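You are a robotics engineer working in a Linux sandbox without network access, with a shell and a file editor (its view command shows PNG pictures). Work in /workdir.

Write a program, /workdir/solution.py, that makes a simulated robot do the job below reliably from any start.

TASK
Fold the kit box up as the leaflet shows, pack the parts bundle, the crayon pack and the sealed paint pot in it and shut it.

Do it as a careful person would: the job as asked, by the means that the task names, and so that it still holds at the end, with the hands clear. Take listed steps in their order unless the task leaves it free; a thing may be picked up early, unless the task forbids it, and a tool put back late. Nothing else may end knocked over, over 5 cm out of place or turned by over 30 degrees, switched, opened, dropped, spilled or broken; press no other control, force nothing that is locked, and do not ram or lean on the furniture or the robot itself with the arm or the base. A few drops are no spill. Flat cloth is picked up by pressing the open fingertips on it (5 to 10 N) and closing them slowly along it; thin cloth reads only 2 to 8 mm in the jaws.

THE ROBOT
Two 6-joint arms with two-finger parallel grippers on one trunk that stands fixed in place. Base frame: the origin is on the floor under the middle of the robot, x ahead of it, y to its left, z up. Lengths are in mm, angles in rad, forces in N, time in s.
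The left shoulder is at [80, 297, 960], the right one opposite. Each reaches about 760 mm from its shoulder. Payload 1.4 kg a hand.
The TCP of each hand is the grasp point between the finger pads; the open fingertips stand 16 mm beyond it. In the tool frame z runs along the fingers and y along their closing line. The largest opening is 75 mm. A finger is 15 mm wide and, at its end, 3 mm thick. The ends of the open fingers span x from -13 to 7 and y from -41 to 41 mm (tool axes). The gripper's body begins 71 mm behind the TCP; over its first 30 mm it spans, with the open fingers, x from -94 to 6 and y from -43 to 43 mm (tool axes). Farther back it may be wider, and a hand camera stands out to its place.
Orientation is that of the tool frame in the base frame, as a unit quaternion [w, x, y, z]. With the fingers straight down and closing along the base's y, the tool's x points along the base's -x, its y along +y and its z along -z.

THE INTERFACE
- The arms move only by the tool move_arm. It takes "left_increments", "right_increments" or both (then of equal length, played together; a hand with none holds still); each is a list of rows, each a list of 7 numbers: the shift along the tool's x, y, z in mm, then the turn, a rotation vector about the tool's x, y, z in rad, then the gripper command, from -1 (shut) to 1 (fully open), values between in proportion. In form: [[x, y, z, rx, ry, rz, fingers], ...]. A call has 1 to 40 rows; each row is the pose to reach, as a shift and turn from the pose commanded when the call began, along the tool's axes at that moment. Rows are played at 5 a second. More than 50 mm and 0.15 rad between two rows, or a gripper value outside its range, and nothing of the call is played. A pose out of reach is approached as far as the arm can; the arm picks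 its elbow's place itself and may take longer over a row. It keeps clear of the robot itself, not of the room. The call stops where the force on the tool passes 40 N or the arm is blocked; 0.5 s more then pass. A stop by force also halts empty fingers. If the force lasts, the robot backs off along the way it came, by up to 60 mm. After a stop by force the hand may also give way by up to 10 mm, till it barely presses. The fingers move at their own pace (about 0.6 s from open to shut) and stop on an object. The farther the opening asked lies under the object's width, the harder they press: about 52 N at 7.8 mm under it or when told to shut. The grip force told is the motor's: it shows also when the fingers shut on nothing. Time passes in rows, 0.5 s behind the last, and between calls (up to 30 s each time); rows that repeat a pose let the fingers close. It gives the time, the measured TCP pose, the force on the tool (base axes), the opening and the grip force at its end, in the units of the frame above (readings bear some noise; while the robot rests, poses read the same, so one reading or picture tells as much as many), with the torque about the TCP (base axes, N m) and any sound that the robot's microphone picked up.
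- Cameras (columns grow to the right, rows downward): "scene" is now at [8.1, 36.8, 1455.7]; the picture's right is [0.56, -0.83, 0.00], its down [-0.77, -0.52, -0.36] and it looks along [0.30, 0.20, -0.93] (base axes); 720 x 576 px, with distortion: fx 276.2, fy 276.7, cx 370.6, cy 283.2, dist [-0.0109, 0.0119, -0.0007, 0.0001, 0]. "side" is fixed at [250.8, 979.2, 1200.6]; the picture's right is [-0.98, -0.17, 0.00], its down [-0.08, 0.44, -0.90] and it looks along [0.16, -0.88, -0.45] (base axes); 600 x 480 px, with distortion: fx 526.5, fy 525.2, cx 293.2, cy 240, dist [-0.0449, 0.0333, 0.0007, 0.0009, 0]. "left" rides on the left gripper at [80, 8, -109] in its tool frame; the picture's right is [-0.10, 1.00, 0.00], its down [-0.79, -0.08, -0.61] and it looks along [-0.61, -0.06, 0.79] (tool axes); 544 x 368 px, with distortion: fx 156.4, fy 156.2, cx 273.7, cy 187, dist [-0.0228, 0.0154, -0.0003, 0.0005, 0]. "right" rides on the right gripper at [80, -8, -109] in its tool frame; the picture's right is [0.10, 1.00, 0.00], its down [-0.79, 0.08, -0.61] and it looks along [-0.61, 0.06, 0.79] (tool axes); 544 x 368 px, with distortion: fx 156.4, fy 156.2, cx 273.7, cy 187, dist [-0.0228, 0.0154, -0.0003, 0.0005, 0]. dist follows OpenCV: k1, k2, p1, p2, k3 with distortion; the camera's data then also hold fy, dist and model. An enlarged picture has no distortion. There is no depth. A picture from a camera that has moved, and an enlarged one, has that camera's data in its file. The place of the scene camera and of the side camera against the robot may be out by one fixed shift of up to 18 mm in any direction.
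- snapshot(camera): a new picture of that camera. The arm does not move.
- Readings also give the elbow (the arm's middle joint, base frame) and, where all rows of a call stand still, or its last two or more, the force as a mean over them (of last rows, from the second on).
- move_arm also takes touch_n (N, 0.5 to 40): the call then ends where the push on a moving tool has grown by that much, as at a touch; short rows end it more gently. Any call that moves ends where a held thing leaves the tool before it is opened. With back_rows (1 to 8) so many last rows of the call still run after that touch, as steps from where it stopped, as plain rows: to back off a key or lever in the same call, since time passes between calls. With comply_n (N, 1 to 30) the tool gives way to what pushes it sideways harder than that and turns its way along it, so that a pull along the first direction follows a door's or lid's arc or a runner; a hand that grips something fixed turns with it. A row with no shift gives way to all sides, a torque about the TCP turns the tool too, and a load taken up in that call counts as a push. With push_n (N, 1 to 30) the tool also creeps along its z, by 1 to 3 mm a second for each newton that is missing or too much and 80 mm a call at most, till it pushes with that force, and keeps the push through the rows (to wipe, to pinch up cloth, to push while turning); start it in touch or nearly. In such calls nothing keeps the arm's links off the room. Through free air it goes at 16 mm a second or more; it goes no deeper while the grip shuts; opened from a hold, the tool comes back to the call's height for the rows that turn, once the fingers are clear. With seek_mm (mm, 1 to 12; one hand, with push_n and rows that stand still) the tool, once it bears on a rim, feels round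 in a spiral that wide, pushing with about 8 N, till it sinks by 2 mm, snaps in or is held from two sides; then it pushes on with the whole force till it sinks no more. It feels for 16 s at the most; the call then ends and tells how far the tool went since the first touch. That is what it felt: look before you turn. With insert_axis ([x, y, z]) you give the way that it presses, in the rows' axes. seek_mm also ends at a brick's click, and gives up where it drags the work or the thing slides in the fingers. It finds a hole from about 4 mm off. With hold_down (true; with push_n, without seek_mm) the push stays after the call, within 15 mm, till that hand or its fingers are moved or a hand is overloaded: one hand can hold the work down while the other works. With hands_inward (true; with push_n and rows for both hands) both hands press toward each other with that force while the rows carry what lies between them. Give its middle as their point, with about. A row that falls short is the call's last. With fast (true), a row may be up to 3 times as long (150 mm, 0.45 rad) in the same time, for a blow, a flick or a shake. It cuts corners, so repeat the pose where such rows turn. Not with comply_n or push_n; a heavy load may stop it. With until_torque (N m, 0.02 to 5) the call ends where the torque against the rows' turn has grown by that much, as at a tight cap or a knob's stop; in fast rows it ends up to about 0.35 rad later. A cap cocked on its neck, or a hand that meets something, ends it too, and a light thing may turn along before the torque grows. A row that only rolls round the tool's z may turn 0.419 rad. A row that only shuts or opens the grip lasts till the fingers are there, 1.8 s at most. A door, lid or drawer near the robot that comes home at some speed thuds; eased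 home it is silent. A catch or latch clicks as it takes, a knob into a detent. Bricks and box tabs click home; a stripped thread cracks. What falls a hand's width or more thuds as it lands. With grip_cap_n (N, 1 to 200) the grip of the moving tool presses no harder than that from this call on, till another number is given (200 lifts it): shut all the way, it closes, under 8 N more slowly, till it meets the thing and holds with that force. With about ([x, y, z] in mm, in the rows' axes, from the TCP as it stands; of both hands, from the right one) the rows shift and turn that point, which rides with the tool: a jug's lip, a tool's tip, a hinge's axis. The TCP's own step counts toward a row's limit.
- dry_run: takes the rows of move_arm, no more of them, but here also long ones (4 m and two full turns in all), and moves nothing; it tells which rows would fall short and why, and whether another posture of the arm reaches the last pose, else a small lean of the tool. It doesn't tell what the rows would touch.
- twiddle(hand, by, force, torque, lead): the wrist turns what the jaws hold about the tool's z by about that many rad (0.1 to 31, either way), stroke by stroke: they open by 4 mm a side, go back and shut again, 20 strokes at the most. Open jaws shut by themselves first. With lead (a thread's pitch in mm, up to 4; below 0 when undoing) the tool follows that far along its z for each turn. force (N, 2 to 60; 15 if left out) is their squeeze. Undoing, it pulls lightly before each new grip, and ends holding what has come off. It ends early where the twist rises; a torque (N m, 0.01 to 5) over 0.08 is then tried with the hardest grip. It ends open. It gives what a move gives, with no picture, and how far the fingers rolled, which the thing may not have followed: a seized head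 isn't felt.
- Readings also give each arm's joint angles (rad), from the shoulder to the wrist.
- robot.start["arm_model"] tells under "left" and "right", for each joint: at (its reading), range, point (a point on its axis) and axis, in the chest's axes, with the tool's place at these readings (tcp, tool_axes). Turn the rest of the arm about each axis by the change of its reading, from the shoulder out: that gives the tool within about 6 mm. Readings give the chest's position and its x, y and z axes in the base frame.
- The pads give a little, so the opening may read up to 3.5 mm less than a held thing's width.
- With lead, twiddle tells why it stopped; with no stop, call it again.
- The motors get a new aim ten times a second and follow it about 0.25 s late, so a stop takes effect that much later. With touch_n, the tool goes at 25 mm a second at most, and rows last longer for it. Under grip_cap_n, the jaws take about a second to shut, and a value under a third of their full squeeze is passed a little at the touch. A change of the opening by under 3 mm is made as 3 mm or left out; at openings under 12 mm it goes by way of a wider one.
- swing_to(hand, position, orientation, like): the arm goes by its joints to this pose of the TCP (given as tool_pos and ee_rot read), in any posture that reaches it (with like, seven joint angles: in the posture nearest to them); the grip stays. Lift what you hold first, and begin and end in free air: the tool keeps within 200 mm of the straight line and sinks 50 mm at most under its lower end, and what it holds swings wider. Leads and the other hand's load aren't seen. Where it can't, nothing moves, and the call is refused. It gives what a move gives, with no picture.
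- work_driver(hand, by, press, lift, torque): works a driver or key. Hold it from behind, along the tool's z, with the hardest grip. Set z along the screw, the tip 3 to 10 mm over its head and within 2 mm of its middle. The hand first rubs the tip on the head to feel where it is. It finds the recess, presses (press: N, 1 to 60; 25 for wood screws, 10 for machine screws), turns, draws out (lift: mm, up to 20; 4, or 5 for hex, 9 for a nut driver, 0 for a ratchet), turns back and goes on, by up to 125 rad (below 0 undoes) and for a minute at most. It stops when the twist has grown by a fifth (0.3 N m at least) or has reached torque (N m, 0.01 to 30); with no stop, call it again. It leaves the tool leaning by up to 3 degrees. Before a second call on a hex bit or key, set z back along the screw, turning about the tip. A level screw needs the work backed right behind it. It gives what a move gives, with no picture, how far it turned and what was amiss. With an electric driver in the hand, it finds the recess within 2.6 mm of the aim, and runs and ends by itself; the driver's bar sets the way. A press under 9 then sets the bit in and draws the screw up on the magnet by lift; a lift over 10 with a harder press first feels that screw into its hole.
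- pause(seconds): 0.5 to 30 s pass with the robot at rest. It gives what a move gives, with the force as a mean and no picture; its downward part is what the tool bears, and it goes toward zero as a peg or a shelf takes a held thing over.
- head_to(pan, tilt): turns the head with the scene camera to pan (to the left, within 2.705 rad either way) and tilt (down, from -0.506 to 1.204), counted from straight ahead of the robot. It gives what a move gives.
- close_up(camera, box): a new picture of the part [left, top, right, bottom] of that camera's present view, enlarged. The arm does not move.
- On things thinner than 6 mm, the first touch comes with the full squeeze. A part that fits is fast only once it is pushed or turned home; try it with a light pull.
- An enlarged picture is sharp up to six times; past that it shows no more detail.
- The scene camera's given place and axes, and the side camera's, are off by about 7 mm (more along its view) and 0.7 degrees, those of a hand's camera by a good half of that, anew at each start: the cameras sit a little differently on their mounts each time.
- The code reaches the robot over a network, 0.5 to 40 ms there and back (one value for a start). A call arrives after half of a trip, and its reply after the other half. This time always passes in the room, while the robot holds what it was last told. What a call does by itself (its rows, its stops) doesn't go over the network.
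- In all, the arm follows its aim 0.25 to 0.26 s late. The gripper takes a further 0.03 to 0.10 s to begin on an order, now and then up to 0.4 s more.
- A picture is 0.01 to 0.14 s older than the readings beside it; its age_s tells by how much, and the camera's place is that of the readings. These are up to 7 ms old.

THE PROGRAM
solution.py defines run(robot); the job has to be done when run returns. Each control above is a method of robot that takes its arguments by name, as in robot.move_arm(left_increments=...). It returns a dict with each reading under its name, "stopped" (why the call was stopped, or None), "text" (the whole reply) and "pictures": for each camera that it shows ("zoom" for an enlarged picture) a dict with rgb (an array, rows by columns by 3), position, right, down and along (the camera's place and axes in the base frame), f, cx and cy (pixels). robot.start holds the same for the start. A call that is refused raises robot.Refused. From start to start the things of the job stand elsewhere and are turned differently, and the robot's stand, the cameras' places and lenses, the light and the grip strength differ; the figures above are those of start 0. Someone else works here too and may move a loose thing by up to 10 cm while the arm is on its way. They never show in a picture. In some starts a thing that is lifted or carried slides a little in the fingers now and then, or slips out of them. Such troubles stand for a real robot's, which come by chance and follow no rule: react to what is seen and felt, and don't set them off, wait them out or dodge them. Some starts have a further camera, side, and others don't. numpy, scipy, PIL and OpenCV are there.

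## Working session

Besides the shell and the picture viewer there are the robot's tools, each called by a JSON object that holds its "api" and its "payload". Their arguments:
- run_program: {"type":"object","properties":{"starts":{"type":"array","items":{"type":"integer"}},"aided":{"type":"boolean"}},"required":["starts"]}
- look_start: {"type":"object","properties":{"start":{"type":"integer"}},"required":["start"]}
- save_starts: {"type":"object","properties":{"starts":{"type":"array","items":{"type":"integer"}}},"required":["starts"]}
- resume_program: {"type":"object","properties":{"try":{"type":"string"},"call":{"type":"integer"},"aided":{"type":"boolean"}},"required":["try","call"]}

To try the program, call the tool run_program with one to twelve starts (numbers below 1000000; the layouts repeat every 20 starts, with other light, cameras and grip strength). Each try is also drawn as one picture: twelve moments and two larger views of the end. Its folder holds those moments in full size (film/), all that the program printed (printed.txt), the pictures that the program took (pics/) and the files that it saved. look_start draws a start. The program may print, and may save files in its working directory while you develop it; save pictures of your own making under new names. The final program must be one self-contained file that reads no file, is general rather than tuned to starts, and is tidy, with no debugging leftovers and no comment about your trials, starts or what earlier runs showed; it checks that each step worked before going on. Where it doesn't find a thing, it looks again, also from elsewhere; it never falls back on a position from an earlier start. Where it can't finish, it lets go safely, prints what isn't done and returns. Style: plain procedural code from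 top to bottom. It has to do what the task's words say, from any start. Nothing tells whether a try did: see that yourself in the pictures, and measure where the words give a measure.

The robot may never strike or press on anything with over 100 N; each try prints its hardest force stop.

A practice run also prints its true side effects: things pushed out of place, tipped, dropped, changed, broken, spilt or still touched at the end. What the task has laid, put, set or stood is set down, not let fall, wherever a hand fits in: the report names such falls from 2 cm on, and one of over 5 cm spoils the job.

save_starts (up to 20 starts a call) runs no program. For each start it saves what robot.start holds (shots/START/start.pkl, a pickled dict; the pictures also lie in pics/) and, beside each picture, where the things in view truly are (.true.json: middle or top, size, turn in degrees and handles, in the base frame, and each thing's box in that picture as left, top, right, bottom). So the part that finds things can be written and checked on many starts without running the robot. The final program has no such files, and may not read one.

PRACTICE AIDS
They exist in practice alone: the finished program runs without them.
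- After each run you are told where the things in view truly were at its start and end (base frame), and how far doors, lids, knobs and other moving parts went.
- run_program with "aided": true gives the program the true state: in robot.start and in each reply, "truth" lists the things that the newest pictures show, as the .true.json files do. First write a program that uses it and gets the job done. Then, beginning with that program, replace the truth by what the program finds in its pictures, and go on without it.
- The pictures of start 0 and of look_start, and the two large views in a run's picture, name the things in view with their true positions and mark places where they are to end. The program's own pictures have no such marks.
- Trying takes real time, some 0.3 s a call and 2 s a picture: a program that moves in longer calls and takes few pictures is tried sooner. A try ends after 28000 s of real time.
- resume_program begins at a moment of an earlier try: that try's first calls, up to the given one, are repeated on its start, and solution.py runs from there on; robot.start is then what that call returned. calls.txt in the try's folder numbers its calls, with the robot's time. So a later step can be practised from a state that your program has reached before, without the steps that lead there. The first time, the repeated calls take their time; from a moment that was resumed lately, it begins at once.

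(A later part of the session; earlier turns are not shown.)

{"api": "resume_program", "payload": {"try": "049_start18", "call": 155, "aided": true}}

```text
start 18: the program ran to its end; ended at 236 s after 13 calls; force stops 0; side effects: kit box front is still touched; kit box inner is still touched; kit box right side is still touched; picture: runs/051_start18/film.png
truly, at the start (base frame, mm): kit box middle [376.0, 122.0, 741.0], turned 35.0 degrees; parts bundle middle [658.0, -39.0, 755.0], turned -37.0 degrees; kit box inside top [375.0, 123.0, 743.0], turned 35.0 degrees; crayon pack middle [610.0, -103.0, 755.0], turned -37.0 degrees; sealed paint pot middle [563.0, -168.0, 759.0], turned -37.0 degrees; kit box left side middle [284.0, 57.0, 741.0], turned to 0.0 degrees (shut 90.0, open 0.0); kit box left front ear middle [342.0, -25.0, 741.0], turned to 0.0 degrees (shut 90.0, open 0.0); kit box back wall middle [319.0, 204.0, 741.0], turned to -0.0 degrees (shut 90.0, open 0.0); kit box left back ear middle [227.0, 139.0, 741.0], turned to 0.0 degrees (shut 90.0, open 0.0); kit box front wall middle [434.0, 40.0, 741.0], turned to -0.0 degrees (shut 90.0, open 0.0); kit box wall top middle [446.0, 22.0, 741.0], turned to 0.0 degrees (shut 90.0, open 0.0); kit box right side middle [468.0, 187.0, 741.0], turned to 0.0 degrees (shut 90.0, open 0.0); kit box inner wall middle [459.0, 4.0, 741.0], turned to 0.0 degrees (shut 90.0, open 0.0); kit box lid middle [264.0, 282.0, 741.0], turned to 0.0 degrees (shut 90.0, open 0.0); kit box right back ear middle [411.0, 268.0, 741.0], turned to 0.0 degrees (shut 90.0, open 0.0); kit box left lid wing middle [178.0, 225.0, 741.0], turned to 0.0 degrees (shut 90.0, open 0.0)
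truly, at the end (base frame, mm): kit box middle [376.0, 97.0, 755.0], turned 32.0 degrees; parts bundle middle [658.0, -39.0, 755.0], turned -37.0 degrees; kit box inside top [375.0, 99.0, 756.0], turned 32.0 degrees; crayon pack middle [610.0, -103.0, 755.0], turned -37.0 degrees; sealed paint pot middle [563.0, -168.0, 759.0], turned -37.0 degrees; kit box front wall middle [419.0, 30.0, 778.0], turned to 90.7 degrees (shut 90.0, open 0.0); kit box inner wall middle [416.0, 36.0, 782.0], turned to 121.1 degrees (shut 90.0, open 0.0); kit box wall top middle [418.0, 35.0, 798.0], turned to 58.1 degrees (shut 90.0, open 0.0); kit box right back ear middle [403.0, 232.0, 759.0], turned to -0.7 degrees (shut 90.0, open 0.0); kit box left front ear middle [356.0, -5.0, 785.0], turned to 89.9 degrees (shut 90.0, open 0.0); kit box right side middle [456.0, 148.0, 766.0], turned to 91.9 degrees (shut 90.0, open 0.0); kit box right front ear middle [478.0, 70.0, 771.0], turned to 89.9 degrees (shut 90.0, open 0.0); kit box back wall middle [323.0, 182.0, 749.0], turned to 2.2 degrees (shut 90.0, open 0.0); kit box left side middle [296.0, 49.0, 781.0], turned to 86.8 degrees (shut 90.0, open 0.0); kit box right lid wing middle [360.0, 319.0, 751.0], turned to 0.8 degrees (shut 90.0, open 0.0); kit box lid middle [274.0, 263.0, 759.0], turned to 8.6 degrees (shut 90.0, open 0.0)
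truly, parts that move: kit box left side turns from 90 (shut) to 0 (open) degrees: 0 at the start, 0 to 136.4 on the way, 86.8 at the end; kit box left front ear turns from 90 (shut) to 0 (open) degrees: 0 at the start, -4.5 to 129.3 on the way, 89.9 at the end; kit box back wall turns from 90 (shut) to 0 (open) degrees: -0 at the start, -0.6 to 3.5 on the way, 2.2 at the end; kit box left back ear turns from 90 (shut) to 0 (open) degrees: 0 at the start, -4.5 to 0.2 on the way, -0.6 at the end; kit box front wall turns from 90 (shut) to 0 (open) degrees: -0 at the start, -0 to 91.8 on the way, 90.7 at the end; kit box wall top turns from 90 (shut) to 0 (open) degrees: 0 at the start, 0 to 58.3 on the way, 58.1 at the end; kit box right side turns from 90 (shut) to 0 (open) degrees: 0 at the start, 0 to 131.9 on the way, 91.9 at the end; kit box inner wall turns from 90 (shut) to 0 (open) degrees: 0 at the start, 0 to 124.6 on the way, 121.1 at the end
open r [-23.  -79.4  33.4] lean [-11.  -1.] F [ 2. -1. -2.] w24.3 g3 FW=84 WT=27 IW=100 box 386,118,742 34 t0
low r [-24.7 -74.5   6.9] lean [-10.  -1.] F [-1.  1.  8.] w24.3 g3 FW=89 WT=34 IW=116 box 386,118,741 34 t0
sq r [-25.8 -81.    0.8] lean [-10.   1.] F [3. 0. 4.] w8.4 g57 LS=86 WT=55 IW=124
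joint angles: [0.796, 1.051, 0.0, 1.093, 0.785, 1.634, 0.243]
right_elbow: [234.0, -122.0, 1091.0]
right joints allow a turn about the tool's z of: [1.745, -2.269]
chest position: [-0.1, 0.1, 960.0]
chest axes: [[1.0, 0.0, 0.0001], [0.0, 1.0, 0.0], [-0.0001, 0.0, 1.0]]
head pan, tilt: [0.183, 1.058]
up r [-41.3 -91.3  32.3] lean [-5.  2.] F [ 11.  -0. -10.] w14.8 g6 WT=45 BW=3 box 380,99,760 33 t8
above r [-38.1 -92.2  26.7] lean [-7.  4.] F [11.  1. -0.] w8.4 g57 FW=91 WT=54 box 382,101,757 33 t7
press 10 r [-35.6 -88.9  17. ] lean [-8.  3.] F [-0. -2.  4.] w8.4 g56 WT=57 box 383,105,752 34 t5
press 20 r [-33.6 -85.3   5. ] lean [-8.  2.] F [-1. -2.  9.] w8.4 g57 IW=121 BW=0 box 383,110,745 35 t2
press 30 r [-36.3 -83.3  -1.9] lean [-7.  1.] F [-4. -3. 19.] w8.4 g57 WT=58 box 383,111,741 34 t0
off r [-47.8 -91.9  25.3] lean [-4.  3.] F [11. -1. -6.] w8.4 g57 BW=2 box 376,97,755 32 t6
```

```bash
cd /workdir && ls && wc -l core.py see.py dev.py job.py && cat core.py
```

```text
__pycache__
an1.py
an2.py
an3.py
an4.py
an4_19.pkl
an5.py
an6.py
cal18.pkl
core.py
dev.py
exp.py
geo.py
job.py
lib.py
mont.py
outl.py
pics
r1.py
reach.py
runs
see.py
shots
show.sh
solution.py
start0
tabulate.py
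top.py
top2.py
truepose.npy
vis.py
  244 core.py
  250 see.py
   58 dev.py
  219 job.py
  771 total
import numpy as np
import cv2
from scipy.ndimage import map_coordinates
from scipy.optimize import least_squares
from scipy.spatial.transform import Rotation

HANDS = ("left", "right")
X, Y, Z = np.eye(3)

# The arm: lengths in mm, joint limits, and how its soft joints behave.
SIGN = {"left": -1, "right": 1}
BASE = {"left": np.array([60.0, 300, 960]), "right": np.array([60.0, -300, 960])}
LOW = np.array([-2.583, -1.536, 0.035, -1.536, 0.035, -2.059])
HIGH = np.array([3.019, 2.059, 3.054, 1.536, 3.107, 2.059])
UPPER, FORE, BEND, WRIST, TCP_X, TCP_Z = 264.0, 252.25, 0.2402, 74.0, 44.1, 166.4
STIFF = np.array([80.0, 80, 80, 10, 10, 10])
TIP = np.array([0.0, 0, 16])

S = {}


class Stuck(Exception):
    """A step could not be done."""


def unit(v):
    return np.asarray(v, float) / np.linalg.norm(v)


def rot(v):
    return Rotation.from_rotvec(v).as_matrix()


def rotvec(R):
    return Rotation.from_matrix(R).as_rotvec()


def heading(deg):
    return np.array([np.cos(np.radians(deg)), np.sin(np.radians(deg)), 0])


def axes(camera, lean=0.0, toward=0.0):
    """Tool axes: fingers down, camera on the side `camera`, the hand leaning toward `toward` (degrees)."""
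    x = heading(camera)
    return rot(np.radians(lean) * heading(toward + 90)) @ np.column_stack([x, np.cross(-Z, x), -Z])


def chain(hand, q):
    """TCP, tool axes, and a point and the axis of each joint."""
    s = SIGN[hand]
    out = heading(np.degrees(s * q[0]))
    side = np.cross(Z, out)
    pitch = q[1] + q[2] + q[3]
    upper, fore, wrist, x0 = (np.sin(a) * out + np.cos(a) * Z
                              for a in (q[1], q[1] + q[2] - BEND, pitch, pitch + np.pi / 2))
    points = BASE[hand] + np.cumsum([0 * Z, 20 * out, UPPER * upper, FORE * fore, WRIST * wrist, 0 * Z], axis=0)
    z = np.sin(q[4]) * wrist + s * np.cos(q[4]) * side
    x = np.cos(q[5]) * x0 + s * np.sin(q[5]) * np.cross(z, x0)
    R = np.column_stack([x, np.cross(z, x), z])
    return points[4] + TCP_X * x + TCP_Z * z, R, points, np.array([s * Z, side, side, side, s * x0, s * z])


def solve(hand, p, R):
    """Joint angles for a pose, and the room left to the nearest limit (below 0: out of reach)."""
    s = SIGN[hand]
    x, z = R[:, 0], R[:, 2]
    w = p - TCP_X * x - TCP_Z * z - BASE[hand]
    swing = np.arctan2(w[1], w[0])
    out = heading(np.degrees(swing))
    pitch = np.arctan2(z @ out, z[2]) % (2 * np.pi)
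    yaw = np.arcsin(np.clip(z[1] * out[0] - z[0] * out[1], -1, 1))
    x0 = np.cos(pitch) * out - np.sin(pitch) * Z
    roll = np.arctan2(x @ np.cross(z, x0), x @ x0)
    a, b = w @ out - 20 - WRIST * np.sin(pitch), w[2] - WRIST * np.cos(pitch)
    span = np.hypot(a, b)
    elbow = np.arccos(np.clip((span ** 2 - UPPER ** 2 - FORE ** 2) / (2 * UPPER * FORE), -1, 0.98))
    shoulder = np.arctan2(a, b) - np.arctan2(FORE * np.sin(elbow), UPPER + FORE * np.cos(elbow))
    q = np.array([s * swing, shoulder, elbow + BEND, pitch - shoulder - elbow - BEND, np.pi / 2 - s * yaw, s * roll])
    motor = q - S["offset"][hand]
    return q, min((motor - LOW).min(), (HIGH - motor).min(), (UPPER + FORE - 8 - span) / 100)


def drag(q):
    """How far each joint trails its aim, and how far it sags."""
    out = np.clip(q[1], 0, 0.95)
    return (np.radians([0.26, 0.55 + 0.65 * out, 0.55, 0.65, 0.46, 0.4]),
            np.radians([0, 0.45 * out ** 2, 0.13, 0, 0, 0]))


def read_joints(hand):
    return np.delete(S["reply"][hand + "_joint angles"], 2)


def true_joints(hand):
    return read_joints(hand) + S["offset"][hand]


def to_base(p, R):
    RB, tB = S["box"]
    return tB + RB @ p, RB @ R


def to_box(p, R):
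    RB, tB = S["box"]
    return RB.T @ (p - tB), RB.T @ R


def where(hand, point=TIP):
    """Where a point of the tool is, in the box's frame."""
    p, R = to_box(*chain(hand, true_joints(hand))[:2])
    return p + R @ point - S["nudge"][hand]


def anchor(hand):
    """Give the arm an absolute aim at the place where it is, so that later steps are known exactly."""
    q = np.clip(read_joints(hand), LOW + 0.02, HIGH - 0.02)
    p, R = chain(hand, q)[:2]
    S["reply"] = S["robot"].swing_to(hand=hand, position=p.tolist(),
                                     orientation=np.roll(Rotation.from_matrix(R).as_quat(), 1).tolist())
    S["aim"][hand] = q
    S["goal"][hand] = q + S["offset"][hand]
    S["load"][hand] = np.zeros(6)
    S["lead"][hand] = np.zeros(6)


def send(aims, **options):
    """Play lists of (motor angles, opening), one list for each hand that moves."""
    count = max(len(rows) for rows in aims.values())
    for first in range(0, count, 40):
        call = {}
        for hand, rows in aims.items():
            rows = (rows + rows[-1:] * count)[first:min(first + 40, count)]
            p0, R0 = chain(hand, S["aim"][hand])[:2]
            call[hand + "_increments"] = []
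            for q, opening in rows:
                p, R = chain(hand, q)[:2]
                call[hand + "_increments"].append([*(R0.T @ (p - p0)).tolist(), *rotvec(R0.T @ R).tolist(),
                                                   float(np.clip(opening / 37.5 - 1, -1, 1))])
            S["aim"][hand], S["opening"][hand] = rows[-1]
        reply = S["reply"] = S["robot"].move_arm(**call, **options)
        short = [hand for hand in aims if hand + " hand out of reach" in reply["text"]]
        if reply["stopped"] or short:
            print("   !", reply["stopped"], [l for l in reply["text"].split("\n") if "out of reach" in l])
            for hand in (aims if reply["stopped"] else short):
                anchor(hand)
            if "left the tool" not in str(reply["stopped"]):
                raise Stuck(reply["stopped"] or "out of reach")
            return False
    return True


def motor_rows(hand, goals):
    """Motor aims for (true angles, torques, opening): each joint is led by its drag and by its load."""
    rows = []
    last = S["aim"][hand]
    for q, load, opening in goals:
        band, sag = drag(q)
        S["lead"][hand] = np.clip(S["lead"][hand] + 6 * (q - S["goal"][hand]), -band, band)
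        S["goal"][hand], S["load"][hand] = q, load
        aim = np.clip(q - S["offset"][hand] + S["lead"][hand] - sag + load / STIFF, LOW + 0.01, HIGH - 0.01)
        aim[2] = max(aim[2], BEND + 0.15)
        (p0, R0), (p1, R1) = chain(hand, last)[:2], chain(hand, aim)[:2]
        parts = int(max(np.linalg.norm(p1 - p0) / 42, np.linalg.norm(rotvec(R0.T @ R1)) / 0.135)) + 1
        rows += [(last + (aim - last) * k / parts, opening) for k in range(1, parts + 1)]
        last = aim
    return rows


def pose_joints(hand, p, R, point=TIP):
    return solve(hand, *to_base(np.asarray(p, float) + S["nudge"][hand] - R @ point, R))


def step(p, R=None, opening=None, point=TIP, push=(0, 0, 0), pace=25.0, wait=0):
    """One leg of a path: that point of the tool goes straight to p (box frame), pushing with `push` N."""
    return dict(p=np.asarray(p, float), R=R, opening=opening, point=np.asarray(point, float),
                push=np.asarray(push, float), pace=pace, wait=wait)


def path_goals(hand, legs):
    goals = []
    q, load0, opening0 = S["goal"][hand], S["load"][hand], S["opening"][hand]
    for leg in legs:
        p0, R0 = to_box(*chain(hand, q)[:2])
        p0 = p0 + R0 @ leg["point"] - S["nudge"][hand]
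        R1 = R0 if leg["R"] is None else leg["R"]
        opening = opening0 if leg["opening"] is None else leg["opening"]
        q1, room = pose_joints(hand, leg["p"], R1, leg["point"])
        if room < -0.03:
            raise Stuck(f"the {hand} hand can't reach {leg['p'].round()} {q1.round(2)}")
        tcp, R, points, spins = chain(hand, q1)
        load = np.cross(spins, tcp + R @ leg["point"] - points) @ (S["box"][0] @ leg["push"]) / 1000
        bent = chain(hand, q1 + load / STIFF)
        load /= max(1, np.linalg.norm(bent[0] - tcp) / 122, np.linalg.norm(rotvec(R.T @ bent[1])) / 0.39)
        turn = rotvec(R0.T @ R1)
        span = max(np.linalg.norm(leg["p"] - p0), 200 * np.linalg.norm(turn), 100 * np.abs((load - load0) / STIFF).max())
        count = max(1, int(np.ceil(span / leg["pace"])))
        for k in range(1, count + 1):
            s = k / count
            q = pose_joints(hand, p0 + (leg["p"] - p0) * s, R0 @ rot(turn * s), leg["point"])[0]
            goals.append((q, load0 + (load - load0) * s, opening))
        goals += goals[-1:] * leg["wait"]
        load0, opening0 = load, opening
    return goals


def follow(hand, *legs, **options):
    return send({hand: motor_rows(hand, path_goals(hand, legs))}, **options)


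def move(hand, p, R=None, opening=None, point=TIP, push=(0, 0, 0), pace=25.0, wait=0, **options):
    return follow(hand, step(p, R, opening, point, push, pace, wait), **options)


def swing(hand, q, opening=None):
    """Go to these true joint angles, joint by joint."""
    q0 = S["goal"][hand]
    opening = S["opening"][hand] if opening is None else opening
    count = int(np.abs((q - q0) * [1.6, 1.4, 1.2, 1, 1, 1]).max() / 0.12) + 1
    return send({hand: motor_rows(hand, [(q0 + (q - q0) * k / count, np.zeros(6), opening)
                                         for k in range(1, count + 1)])})


def settle(hand, within=0.8):
    """In free air: lead each joint on until the tool is where it was sent."""
    for _ in range(3):
        miss = S["goal"][hand] - true_joints(hand)
        (p0, R0), (p1, R1) = chain(hand, S["goal"][hand])[:2], chain(hand, true_joints(hand))[:2]
        if np.linalg.norm(p1 - p0) < within and np.linalg.norm(rotvec(R0.T @ R1)) < within / 120:
            break
        band, sag = drag(S["goal"][hand])
        lag = S["aim"][hand] + sag - read_joints(hand)
        lead = np.where(miss * lag > 0, np.maximum(np.abs(lag), 0.8 * band), 0.9 * band) * np.sign(miss)
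        lead = np.where(np.abs(miss) < 0.0013, 0.5 * lag, lead)
        S["lead"][hand] = np.clip(lead, -1.6 * band, 1.6 * band)
        aim = np.clip(S["goal"][hand] - S["offset"][hand] + S["lead"][hand] - sag, LOW + 0.01, HIGH - 0.01)
        send({hand: [(aim, S["opening"][hand])] * 2})


def wake(robot):
    S.update(robot=robot, reply=robot.start, aim={}, goal={}, load={}, lead={}, eye={},
             offset={hand: np.zeros(6) for hand in HANDS}, nudge={hand: np.zeros(3) for hand in HANDS},
             opening={hand: 75.0 for hand in HANDS}, box=(np.eye(3), np.zeros(3)))
    for hand in HANDS:
        anchor(hand)
```

```bash
cd /workdir && cat see.py dev.py
```

```text
from core import *

# The kit box in its own frame (u across, v toward the lid), measured flat: each panel's parent, a point
# of its hinge, the heading in which it lies from that hinge, and its outline.
CARD = 2.7


def mirrored(outline):
    return [(-u, v) for u, v in outline[::-1]]


def both(outline):
    return outline + mirrored(outline)


PANELS = {
    "base": (None, (0, 0), 0, both([(94.3, -81.5), (94.3, 81.5)])),
    "front wall": ("base", (0, -81.5), -90, both([(95.4, -118.7), (95.4, -87), (94.3, -81.5)])),
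    "wall top": ("front wall", (0, -118.7), -90, both([(91, -125.4), (91.4, -118.7)])),
    "inner wall": ("wall top", (0, -125.4), -90,
                   both([(34.3, -160), (36, -162.8), (67.9, -162.8), (69.3, -160), (88.5, -160), (91, -125.4)])),
    "back wall": ("base", (0, 81.5), 90, both([(94.3, 81.5), (94.3, 118.5)])),
    "lid": ("back wall", (0, 118.5), 90, both([(90.3, 118.5), (90.3, 271.8)])),
    "flap": ("lid", (0, 271.8), 90, both([(84.8, 271.8), (73.4, 301.4)])),
}
for name, parent, (u, v), lies, outline in (
        ("side", "base", (94, 0), 0, [(94, -79), (131.2, -79), (131.2, 79), (94, 79)]),
        ("front ear", "side", (113, -78.1), -90, [(97.4, -78.1), (97.4, -125.2), (119, -125.2), (129.4, -105.4), (129.4, -78.1)]),
        ("back ear", "side", (113, 78.1), 90, [(129.4, 78.1), (129.4, 103.1), (119, 123), (97.7, 123), (97.7, 78.1)]),
        ("wing", "lid", (89.4, 195), 0,
         [(89.4, 125.3), (99, 128.9), (109.5, 140.3), (118.9, 157.5), (118.9, 254.5), (89.4, 266.1)])):
    PANELS["right " + name] = (parent.replace("side", "right side"), (u, v), lies, outline)
    PANELS["left " + name] = (parent.replace("side", "left side"), (-u, v), 180 - lies, mirrored(outline))


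def panel_pose(name, angles):
    """Rotation and shift that take a panel from the flat blank to where these hinge angles (degrees) put it."""
    parent, (u, v), lies, _ = PANELS[name]
    if parent is None:
        return np.eye(3), np.zeros(3)
    R0, t0 = panel_pose(parent, angles)
    R, hinge = rot(np.radians(angles.get(name, 0)) * heading(lies - 90)), np.array([u, v, CARD / 2])
    return R0 @ R, t0 + R0 @ (hinge - R @ hinge)


def project(cam, points):
    d = np.asarray(points, float) - cam["position"]
    depth = np.maximum(d @ cam["along"], 1.0)
    x, y = d @ cam["right"] / depth, d @ cam["down"] / depth
    k1, k2, p1, p2, k3 = cam.get("dist", np.zeros(5))
    r2 = np.minimum(x * x + y * y, 6.0)
    k = 1 + r2 * (k1 + r2 * (k2 + r2 * k3))
    x, y = x * k + 2 * p1 * x * y + p2 * (r2 + 2 * x * x), y * k + 2 * p2 * x * y + p1 * (r2 + 2 * y * y)
    return np.stack([cam["cx"] + cam["f"] * x, cam["cy"] + cam.get("fy", cam["f"]) * y], axis=-1)


def carried(cam, R, t):
    """The camera's data after the rigid motion x -> R x + t."""
    return dict(cam, position=R @ cam["position"] + t, **{k: R @ cam[k] for k in ("right", "down", "along")})


def hand_picture(hand, box=None):
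    """A picture of the hand's camera, with the camera's data in the tool's frame."""
    robot = S["robot"]
    cam = robot.close_up(camera=hand, box=box)["pictures"]["zoom"] if box else robot.snapshot(camera=hand)["pictures"][hand]
    p, R = chain(hand, read_joints(hand))[:2]
    cam = carried(cam, R.T, -R.T @ p)
    return dict(cam, position=S["eye"].get(hand, cam["position"]))


def in_box_frame(hand, cam):
    p, R = to_box(*chain(hand, true_joints(hand))[:2])
    return carried(cam, R, p)


def find_eye(hand):
    """Place the hand's camera against the fingers, from the open fingertips seen over the card."""
    cam = hand_picture(hand, [194, 122, 354, 230])
    half = S["reply"][hand + "_width"] / 2 + 0.85
    tips, seen = np.array([[5, -half, 16], [5, half, 16]]), []
    along, across = np.meshgrid(np.arange(-18, 16, 0.125), np.arange(-16, 16, 0.125), indexing="ij")
    for tip in tips:
        at = project(cam, tip)
        up = unit(at - project(cam, tip + [0, np.sign(tip[1]) * 1.5, -15])) * cam["f"] / 145
        side = np.array([-up[1], up[0]])
        grid = at + along[..., None] * up + across[..., None] * side
        patch = map_coordinates(cam["rgb"][..., 0].astype(np.float32), [grid[..., 1], grid[..., 0]], order=1)
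        patch = cv2.GaussianBlur(patch, (0, 0), 1.5)
        dark = (patch < np.percentile(patch, [3, 70]).mean()).astype(np.uint8)
        count, labels = cv2.connectedComponents(cv2.morphologyEx(dark, cv2.MORPH_OPEN, np.ones((9, 9))))
        finger = labels == 1 + np.argmax(np.bincount(labels[:16].ravel(), minlength=count + 1)[1:])
        top = np.nonzero(finger.any(axis=1))[0].max(initial=12)
        middle = np.nonzero(finger[top - 10:top - 4])[1].mean()
        seen.append(at + along[top, 0] * up + (middle * 0.125 - 16) * side)
    fit = least_squares(lambda d: (project(cam, tips - d) - seen).ravel(), np.zeros(3))
    if np.abs(fit.fun).max() * 145 / cam["f"] < 1.2 and np.abs(fit.x).max() < 16:
        S["eye"][hand] = cam["position"] + fit.x
    return fit.x


def silhouette(cam, angles):
    """Points on the box's outline as this camera sees it: their panels, flat places and edge directions."""
    mask = np.zeros(cam["rgb"].shape[:2], np.uint8)
    names, places, ways = [], [], []
    for name, (_, _, _, outline) in PANELS.items():
        R, t = panel_pose(name, angles)
        face = CARD if (R.T @ (cam["position"] - t))[2] > 0 else 0.0
        corners = np.array([(u, v, face) for u, v in outline])
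        ring = []
        for a, b in zip(corners, np.roll(corners, -1, axis=0)):
            length = np.linalg.norm(b - a)
            ring += list(np.linspace(a, b, int(length / 20) + 2))
            for s in np.linspace(3, length - 3, int(length / 6)) if length > 12 else []:
                names.append(name), places.append(a + (b - a) * s / length), ways.append((b - a) / length)
        cv2.fillPoly(mask, [np.clip(project(cam, np.array(ring) @ R.T + t), -4000, 4000).round().astype(np.int32)], 1)
    names, places, ways = np.array(names), np.array(places), np.array(ways)
    points = folded(names, places, angles)
    at = project(cam, points)
    way = project(cam, folded(names, places + ways, angles)) - at
    normal = way[:, ::-1] * [1, -1] / np.maximum(np.linalg.norm(way, axis=1, keepdims=True), 1e-6)
    reach = 2 + 3 * cam["f"] / np.linalg.norm(points - cam["position"], axis=1, keepdims=True)
    ahead, behind = (map_coordinates(mask, (at + s * reach * normal).T[::-1], order=0, cval=1) for s in (1, -1))
    keep = (ahead != behind) & ((points - cam["position"]) @ cam["along"] > 30)
    return names[keep], places[keep], (ways * np.where(ahead, -1, 1)[:, None])[keep]


def folded(names, places, angles):
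    points = np.empty_like(places)
    for name in set(names):
        R, t = panel_pose(name, angles)
        points[names == name] = places[names == name] @ R.T + t
    return points


def fit_box(cam, angles, free=(), tilt=0.004, reaches=(24, 12, 6, 3, 2)):
    """Fit the box's outline to the edges of the card in a picture.

    Gives the box's turn and shift, its hinge angles, and how many outline points lie on an edge."""
    picture = cv2.GaussianBlur(cam["rgb"].astype(np.float32), (0, 0), 0.7)
    brown = picture[..., 0] - picture[..., 2]
    x = np.zeros(6 + len(free))
    spread = np.array([40, 40, 150 * tilt, tilt, tilt, 0.2] + [0.3] * len(free))

    def state(x):
        R = rot(x[3:6])
        return carried(cam, R.T, -R.T @ x[:3]), {**angles, **{n: angles.get(n, 0) + np.degrees(a) for n, a in zip(free, x[6:])}}

    def pixels(x, places):
        view, now = state(x)
        return project(view, folded(names, places, now))

    for reach in reaches:
        view, now = state(x)
        names, places, ways = silhouette(view, now)
        if len(names) < 8:
            return rot(x[3:6]), x[:3], now, 0
        at = pixels(x, places)
        way = pixels(x, places + ways) - at
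        normal = way[:, ::-1] * [1, -1] / np.linalg.norm(way, axis=1, keepdims=True)
        scale = cam["f"] / ((folded(names, places, now) - view["position"]) @ view["along"])
        half = max(3, int(reach * np.median(scale)))
        steps = np.arange(-half - 2, half + 2.1, 0.5)
        profile = map_coordinates(brown, (at[:, None] + normal[:, None] * steps[:, None]).T[::-1], order=1, cval=np.nan).T
        drop, steps = np.nan_to_num(profile[:, :-4] - profile[:, 4:]), steps[2:-2]
        best = np.clip(np.argmax(drop * (1 - 0.3 * np.abs(steps) / half), axis=1), 1, len(steps) - 2)
        before, peak, after = (drop[np.arange(len(best)), best + k] for k in (-1, 0, 1))
        fine = np.clip(0.25 * (before - after) / np.minimum(before - 2 * peak + after, -1e-6), -0.5, 0.5)
        edge = at + normal * (steps[best] + fine)[:, None]
        for _ in range(4):
            at = pixels(x, places)
            miss = ((edge - at) * normal).sum(axis=1)
            slope = np.array([((pixels(x + d, places) - at) * normal).sum(axis=1) * 1e4 for d in np.eye(len(x)) * 1e-4]).T
            weight = (peak > 22) / (1 + (miss / (scale * max(0.6, reach / 3))) ** 2) ** 2 / max(1.0, reach / 3) ** 2
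            stiff = np.diag(spread ** -2.0)
            x = x + np.linalg.solve(slope.T @ (slope * weight[:, None]) + stiff, slope.T @ (weight * miss) - stiff @ x)
    good = (peak > 22) & (np.abs(miss) < np.maximum(scale, 0.8))
    S["seen"] = {name: int(good[names == name].sum()) for name in PANELS}
    return rot(x[3:6]), x[:3], state(x)[1], int(good.sum())


def shift_box(R, t):
    RB, tB = S["box"]
    S["box"] = (RB @ rot(Z * rotvec(R)[2]), tB + RB @ (t * [1, 1, 0]))


def look(hand, free=()):
    """Bring the box's place, and these hinge angles, up to date from the hand's camera."""
    cam = S["cam"] = in_box_frame(hand, hand_picture(hand))
    R, t, angles, count = fit_box(cam, S["angle"], free)
    S["fit"] = (R, t, angles)
    if count >= 25:
        shift_box(R, t)
        S["angle"] = angles
    return count


def fit_arms(looks, box):
    """The joints' offsets and the box's place that explain where the cameras saw the tools."""
    def misses(x):
        RB, rows = rot(Z * x[3]) @ box[0], []
        for hand, q, p, R in looks:
            p1, R1 = chain(hand, q + x[4:].reshape(2, 6)[HANDS.index(hand)])[:2]
            rows += [p1 - box[1] - x[:3] - RB @ p, 150 * rotvec(R1 @ (RB @ R).T)]
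        return np.concatenate(rows + [x[:4] / [10, 10, 3, 0.03], x[4:] / np.tile([0.025, 0.03, 0.03, 0.04, 0.04, 0.06], 2)])

    fit = least_squares(misses, np.zeros(16), loss="soft_l1", f_scale=2.0)
    S["box"] = (rot(Z * fit.x[3]) @ box[0], box[1] + fit.x[:3])
    for hand, offset in zip(HANDS, fit.x[4:].reshape(2, 6)):
        S["goal"][hand] = S["goal"][hand] + offset - S["offset"][hand]
        S["offset"][hand] = offset
    return fit.fun[:-16].reshape(-1, 6)


def toward_shoulder(hand, p):
    """Heading (degrees) and distance from a point of the box's frame to the arm's base."""
    d = to_box(BASE[hand], np.eye(3))[0] - p
    return np.degrees(np.arctan2(d[1], d[0])), np.hypot(d[0], d[1])


def park(hand):
    swing(hand, np.array([-0.8 if hand == "left" else -0.5, 0, 1.7, 1.3, 1.57, 0]))


def calibrate():
    """Both hands look at the flat blank from several postures."""
    box, looks = S["box"], []
    views = {"right": (((0, 0, 45), 0, 0, 0), ((-40, 40, 50), -50, 10, 60), ((0, -40, 45), 50, 10, -60)),
             "left": (((0, 0, 45), 0, 0, 0), ((-50, -20, 45), 60, 22, 150), ((40, -30, 45), -60, 22, -90),
                      ((0, 30, 50), -10, 25, 0))}
    park("left")
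    for hand in ("right", "left"):
        for k, (p, turn, lean, way) in enumerate(views[hand]):
            back, far = toward_shoulder(hand, p)
            R = rot(np.radians(lean) * heading(back + way + 90)) @ axes(back + turn, np.clip((far - 420) / 4, 0, 45), back)
            if k == 0:
                swing(hand, pose_joints(hand, np.add(p, [0, 0, 60]), R)[0], 75)
            move(hand, p, R, 75, wait=1)
            if hand not in S["eye"]:
                print("eye", hand, find_eye(hand))
            cam = hand_picture(hand)
            Rb, tb, _, count = fit_box(in_box_frame(hand, cam), {}, tilt=0.05, reaches=(32, 20, 12, 6, 3, 2))
            if count >= 50:
                tcp, tool = to_box(*chain(hand, true_joints(hand))[:2])
                looks.append((hand, read_joints(hand), Rb.T @ (tcp - tb), Rb.T @ tool))
                misses = fit_arms(looks, box)
            print("  look", hand, count, tb, np.degrees(rotvec(Rb)))
        move(hand, np.add(p, [0, 0, 50]), R)
        if hand == "right":
            park(hand)
    print("cal", misses.std().round(2), S["box"][1] - box[1], np.degrees(S["offset"]["left"]), np.degrees(S["offset"]["right"]))
import pickle,sys,glob
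from see import *
T=CARD
np.set_printoptions(precision=1,suppress=True,linewidth=170)
def truth(r=None): return {t['name'].replace('kit box ',''):t for t in (r or S['reply']).get('truth',[])}
SH={'left side':'LS','right side':'RS','left front ear':'LFE','right front ear':'RFE','front wall':'FW','wall top':'WT','inner wall':'IW','left back ear':'LBE','right back ear':'RBE','back wall':'BW','lid':'LID','left lid wing':'LW','right lid wing':'RW','lid flap':'FL','flap':'FL','left wing':'LW','right wing':'RW'}
def angles():
    t=truth(); b=t.get('kit box')
    la=S.setdefault('la',{}); ch=[k for k in SH if k in t and abs(t[k]['now']-la.get(k,0))>1.5]
    la.update({k:t[k]['now'] for k in ch})
    s=' '.join(f"{SH[k]}={t[k]['now']:.0f}" for k in ch)
    if b:
        k=(b['centre'],b['yaw'],b['tilt'])
        if k!=S.get('lastb'): s+=" box %d,%d,%d %d t%s"%(*k[0],k[1],k[2])
        S['lastb']=k
    return s
class Count:
    def __init__(s,robot,n=0): s.robot=robot; s.n=n; s.start=robot.start; s.Refused=robot.Refused
    def __getattr__(s,k):
        f=getattr(s.robot,k)
        def g(**kw):
            s.n+=1; return f(**kw)
        return g
def keep(name='state'):
    S['n']=S['robot'].n; print('KEEP',name,'call',S['n']); pickle.dump({k:v for k,v in S.items() if k not in('robot',)},open(name+'.pkl','wb'))
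def restore(robot,f):
    a,b=f.split('/'); S.update(pickle.load(open(glob.glob(f'/workdir/runs/{a}_*/{b}.pkl')[0],'rb'))); S['robot']=Count(robot,S['n'])
def say(h,tag='',point=TIP):
    r=S['reply']; R=to_box(*chain(h,true_joints(h))[:2])[1]
    print(tag,h[0],where(h,point),'lean',np.degrees(np.arcsin(-R[:2,2])).round(0),'F',(S['box'][0].T@r[h+'_wrist_force']).round(0),'w%.1f g%.0f'%(r[h+'_width'],r[h+'_grip_force']),angles(),*[l for l in r['text'].split('\n') if any(w in l for w in ('sound','hear','click','thud','crack'))])
def pic(p=(0,0,20),half=110,cam='side'):
    c=S['cams'][cam]; u,v=project(c,to_base(np.array(p,float),np.eye(3))[0]); H,W=c['rgb'].shape[:2]
    hv=half*H/W; u=np.clip(u,half,W-half); v=np.clip(v,hv,H-hv)
    return S['robot'].close_up(camera=cam,box=[int(u-half),int(v-hv),int(u+half),int(v+hv)])['pictures']['zoom']
def rest(): S['reply']=S['robot'].pause(seconds=0.5)
def begin(robot):
    wake(Count(robot)); S['angle']={}; S['cams']=robot.start['pictures']
    b=truth(robot.start)['kit box']; S['box']=(rot([0,0,np.radians(b['yaw'])]),np.array([*b['centre'][:2],740.]))
def tbox(t=None):
    "true box pose, from the pivots and middles of the parts"
    t=t or truth(); b=t['kit box']; return rot([0,0,np.radians(b['yaw'])]),np.array([*b['centre'][:2],740.])
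def retruth(old=None):
    R1,t1=tbox(); R0,t0=S.get('tb') or old
    RB,tB=S['box']; S['box']=(R1@R0.T@RB,tB+t1-t0); S['tb']=(R1,t1)

def overlay(name=None):
    cam=S['cam']; R,t,ang=S['fit']; view=carried(cam,R.T,-R.T@t); k=2
    im=cv2.resize(cam['rgb'][...,::-1].copy(),None,fx=k,fy=k)
    n,p,w=silhouette(view,ang)
    for q in project(view,folded(n,p,ang)): cv2.circle(im,tuple(((q+.5)*k*16-8).astype(int).tolist()),16,(0,255,0),-1,cv2.LINE_AA,4)
    S['ov']=S.get('ov',0)+1; cv2.imwrite(f"ov{S['ov']:02d}.png",im)
def tlook(h,free=(),ov=False):
    tr=truth(); full={k.replace('lid wing','wing').replace('lid flap','flap'):v['now'] for k,v in tr.items() if 'now' in v}
    S.setdefault('ta',{}).update(full); prior=dict(S['angle']); S['angle']=dict(S['ta']); box=S['box']
    n=look(h,free); R,t,ang=S['fit']
    pickle.dump(dict(cam=S['cam'],prior=prior,free=free,true=dict(S['ta']),fit=(R,t),box=box,hand=h,tb=tr.get('kit box')),open(f"look{S['robot'].n:03d}.pkl",'wb'))
    print('  look',n,t,'%.1f'%np.degrees(rotvec(R)[2]),' '.join(f'{SH[k]}={ang[k]:.0f}' for k in free))
    if ov: overlay()
```

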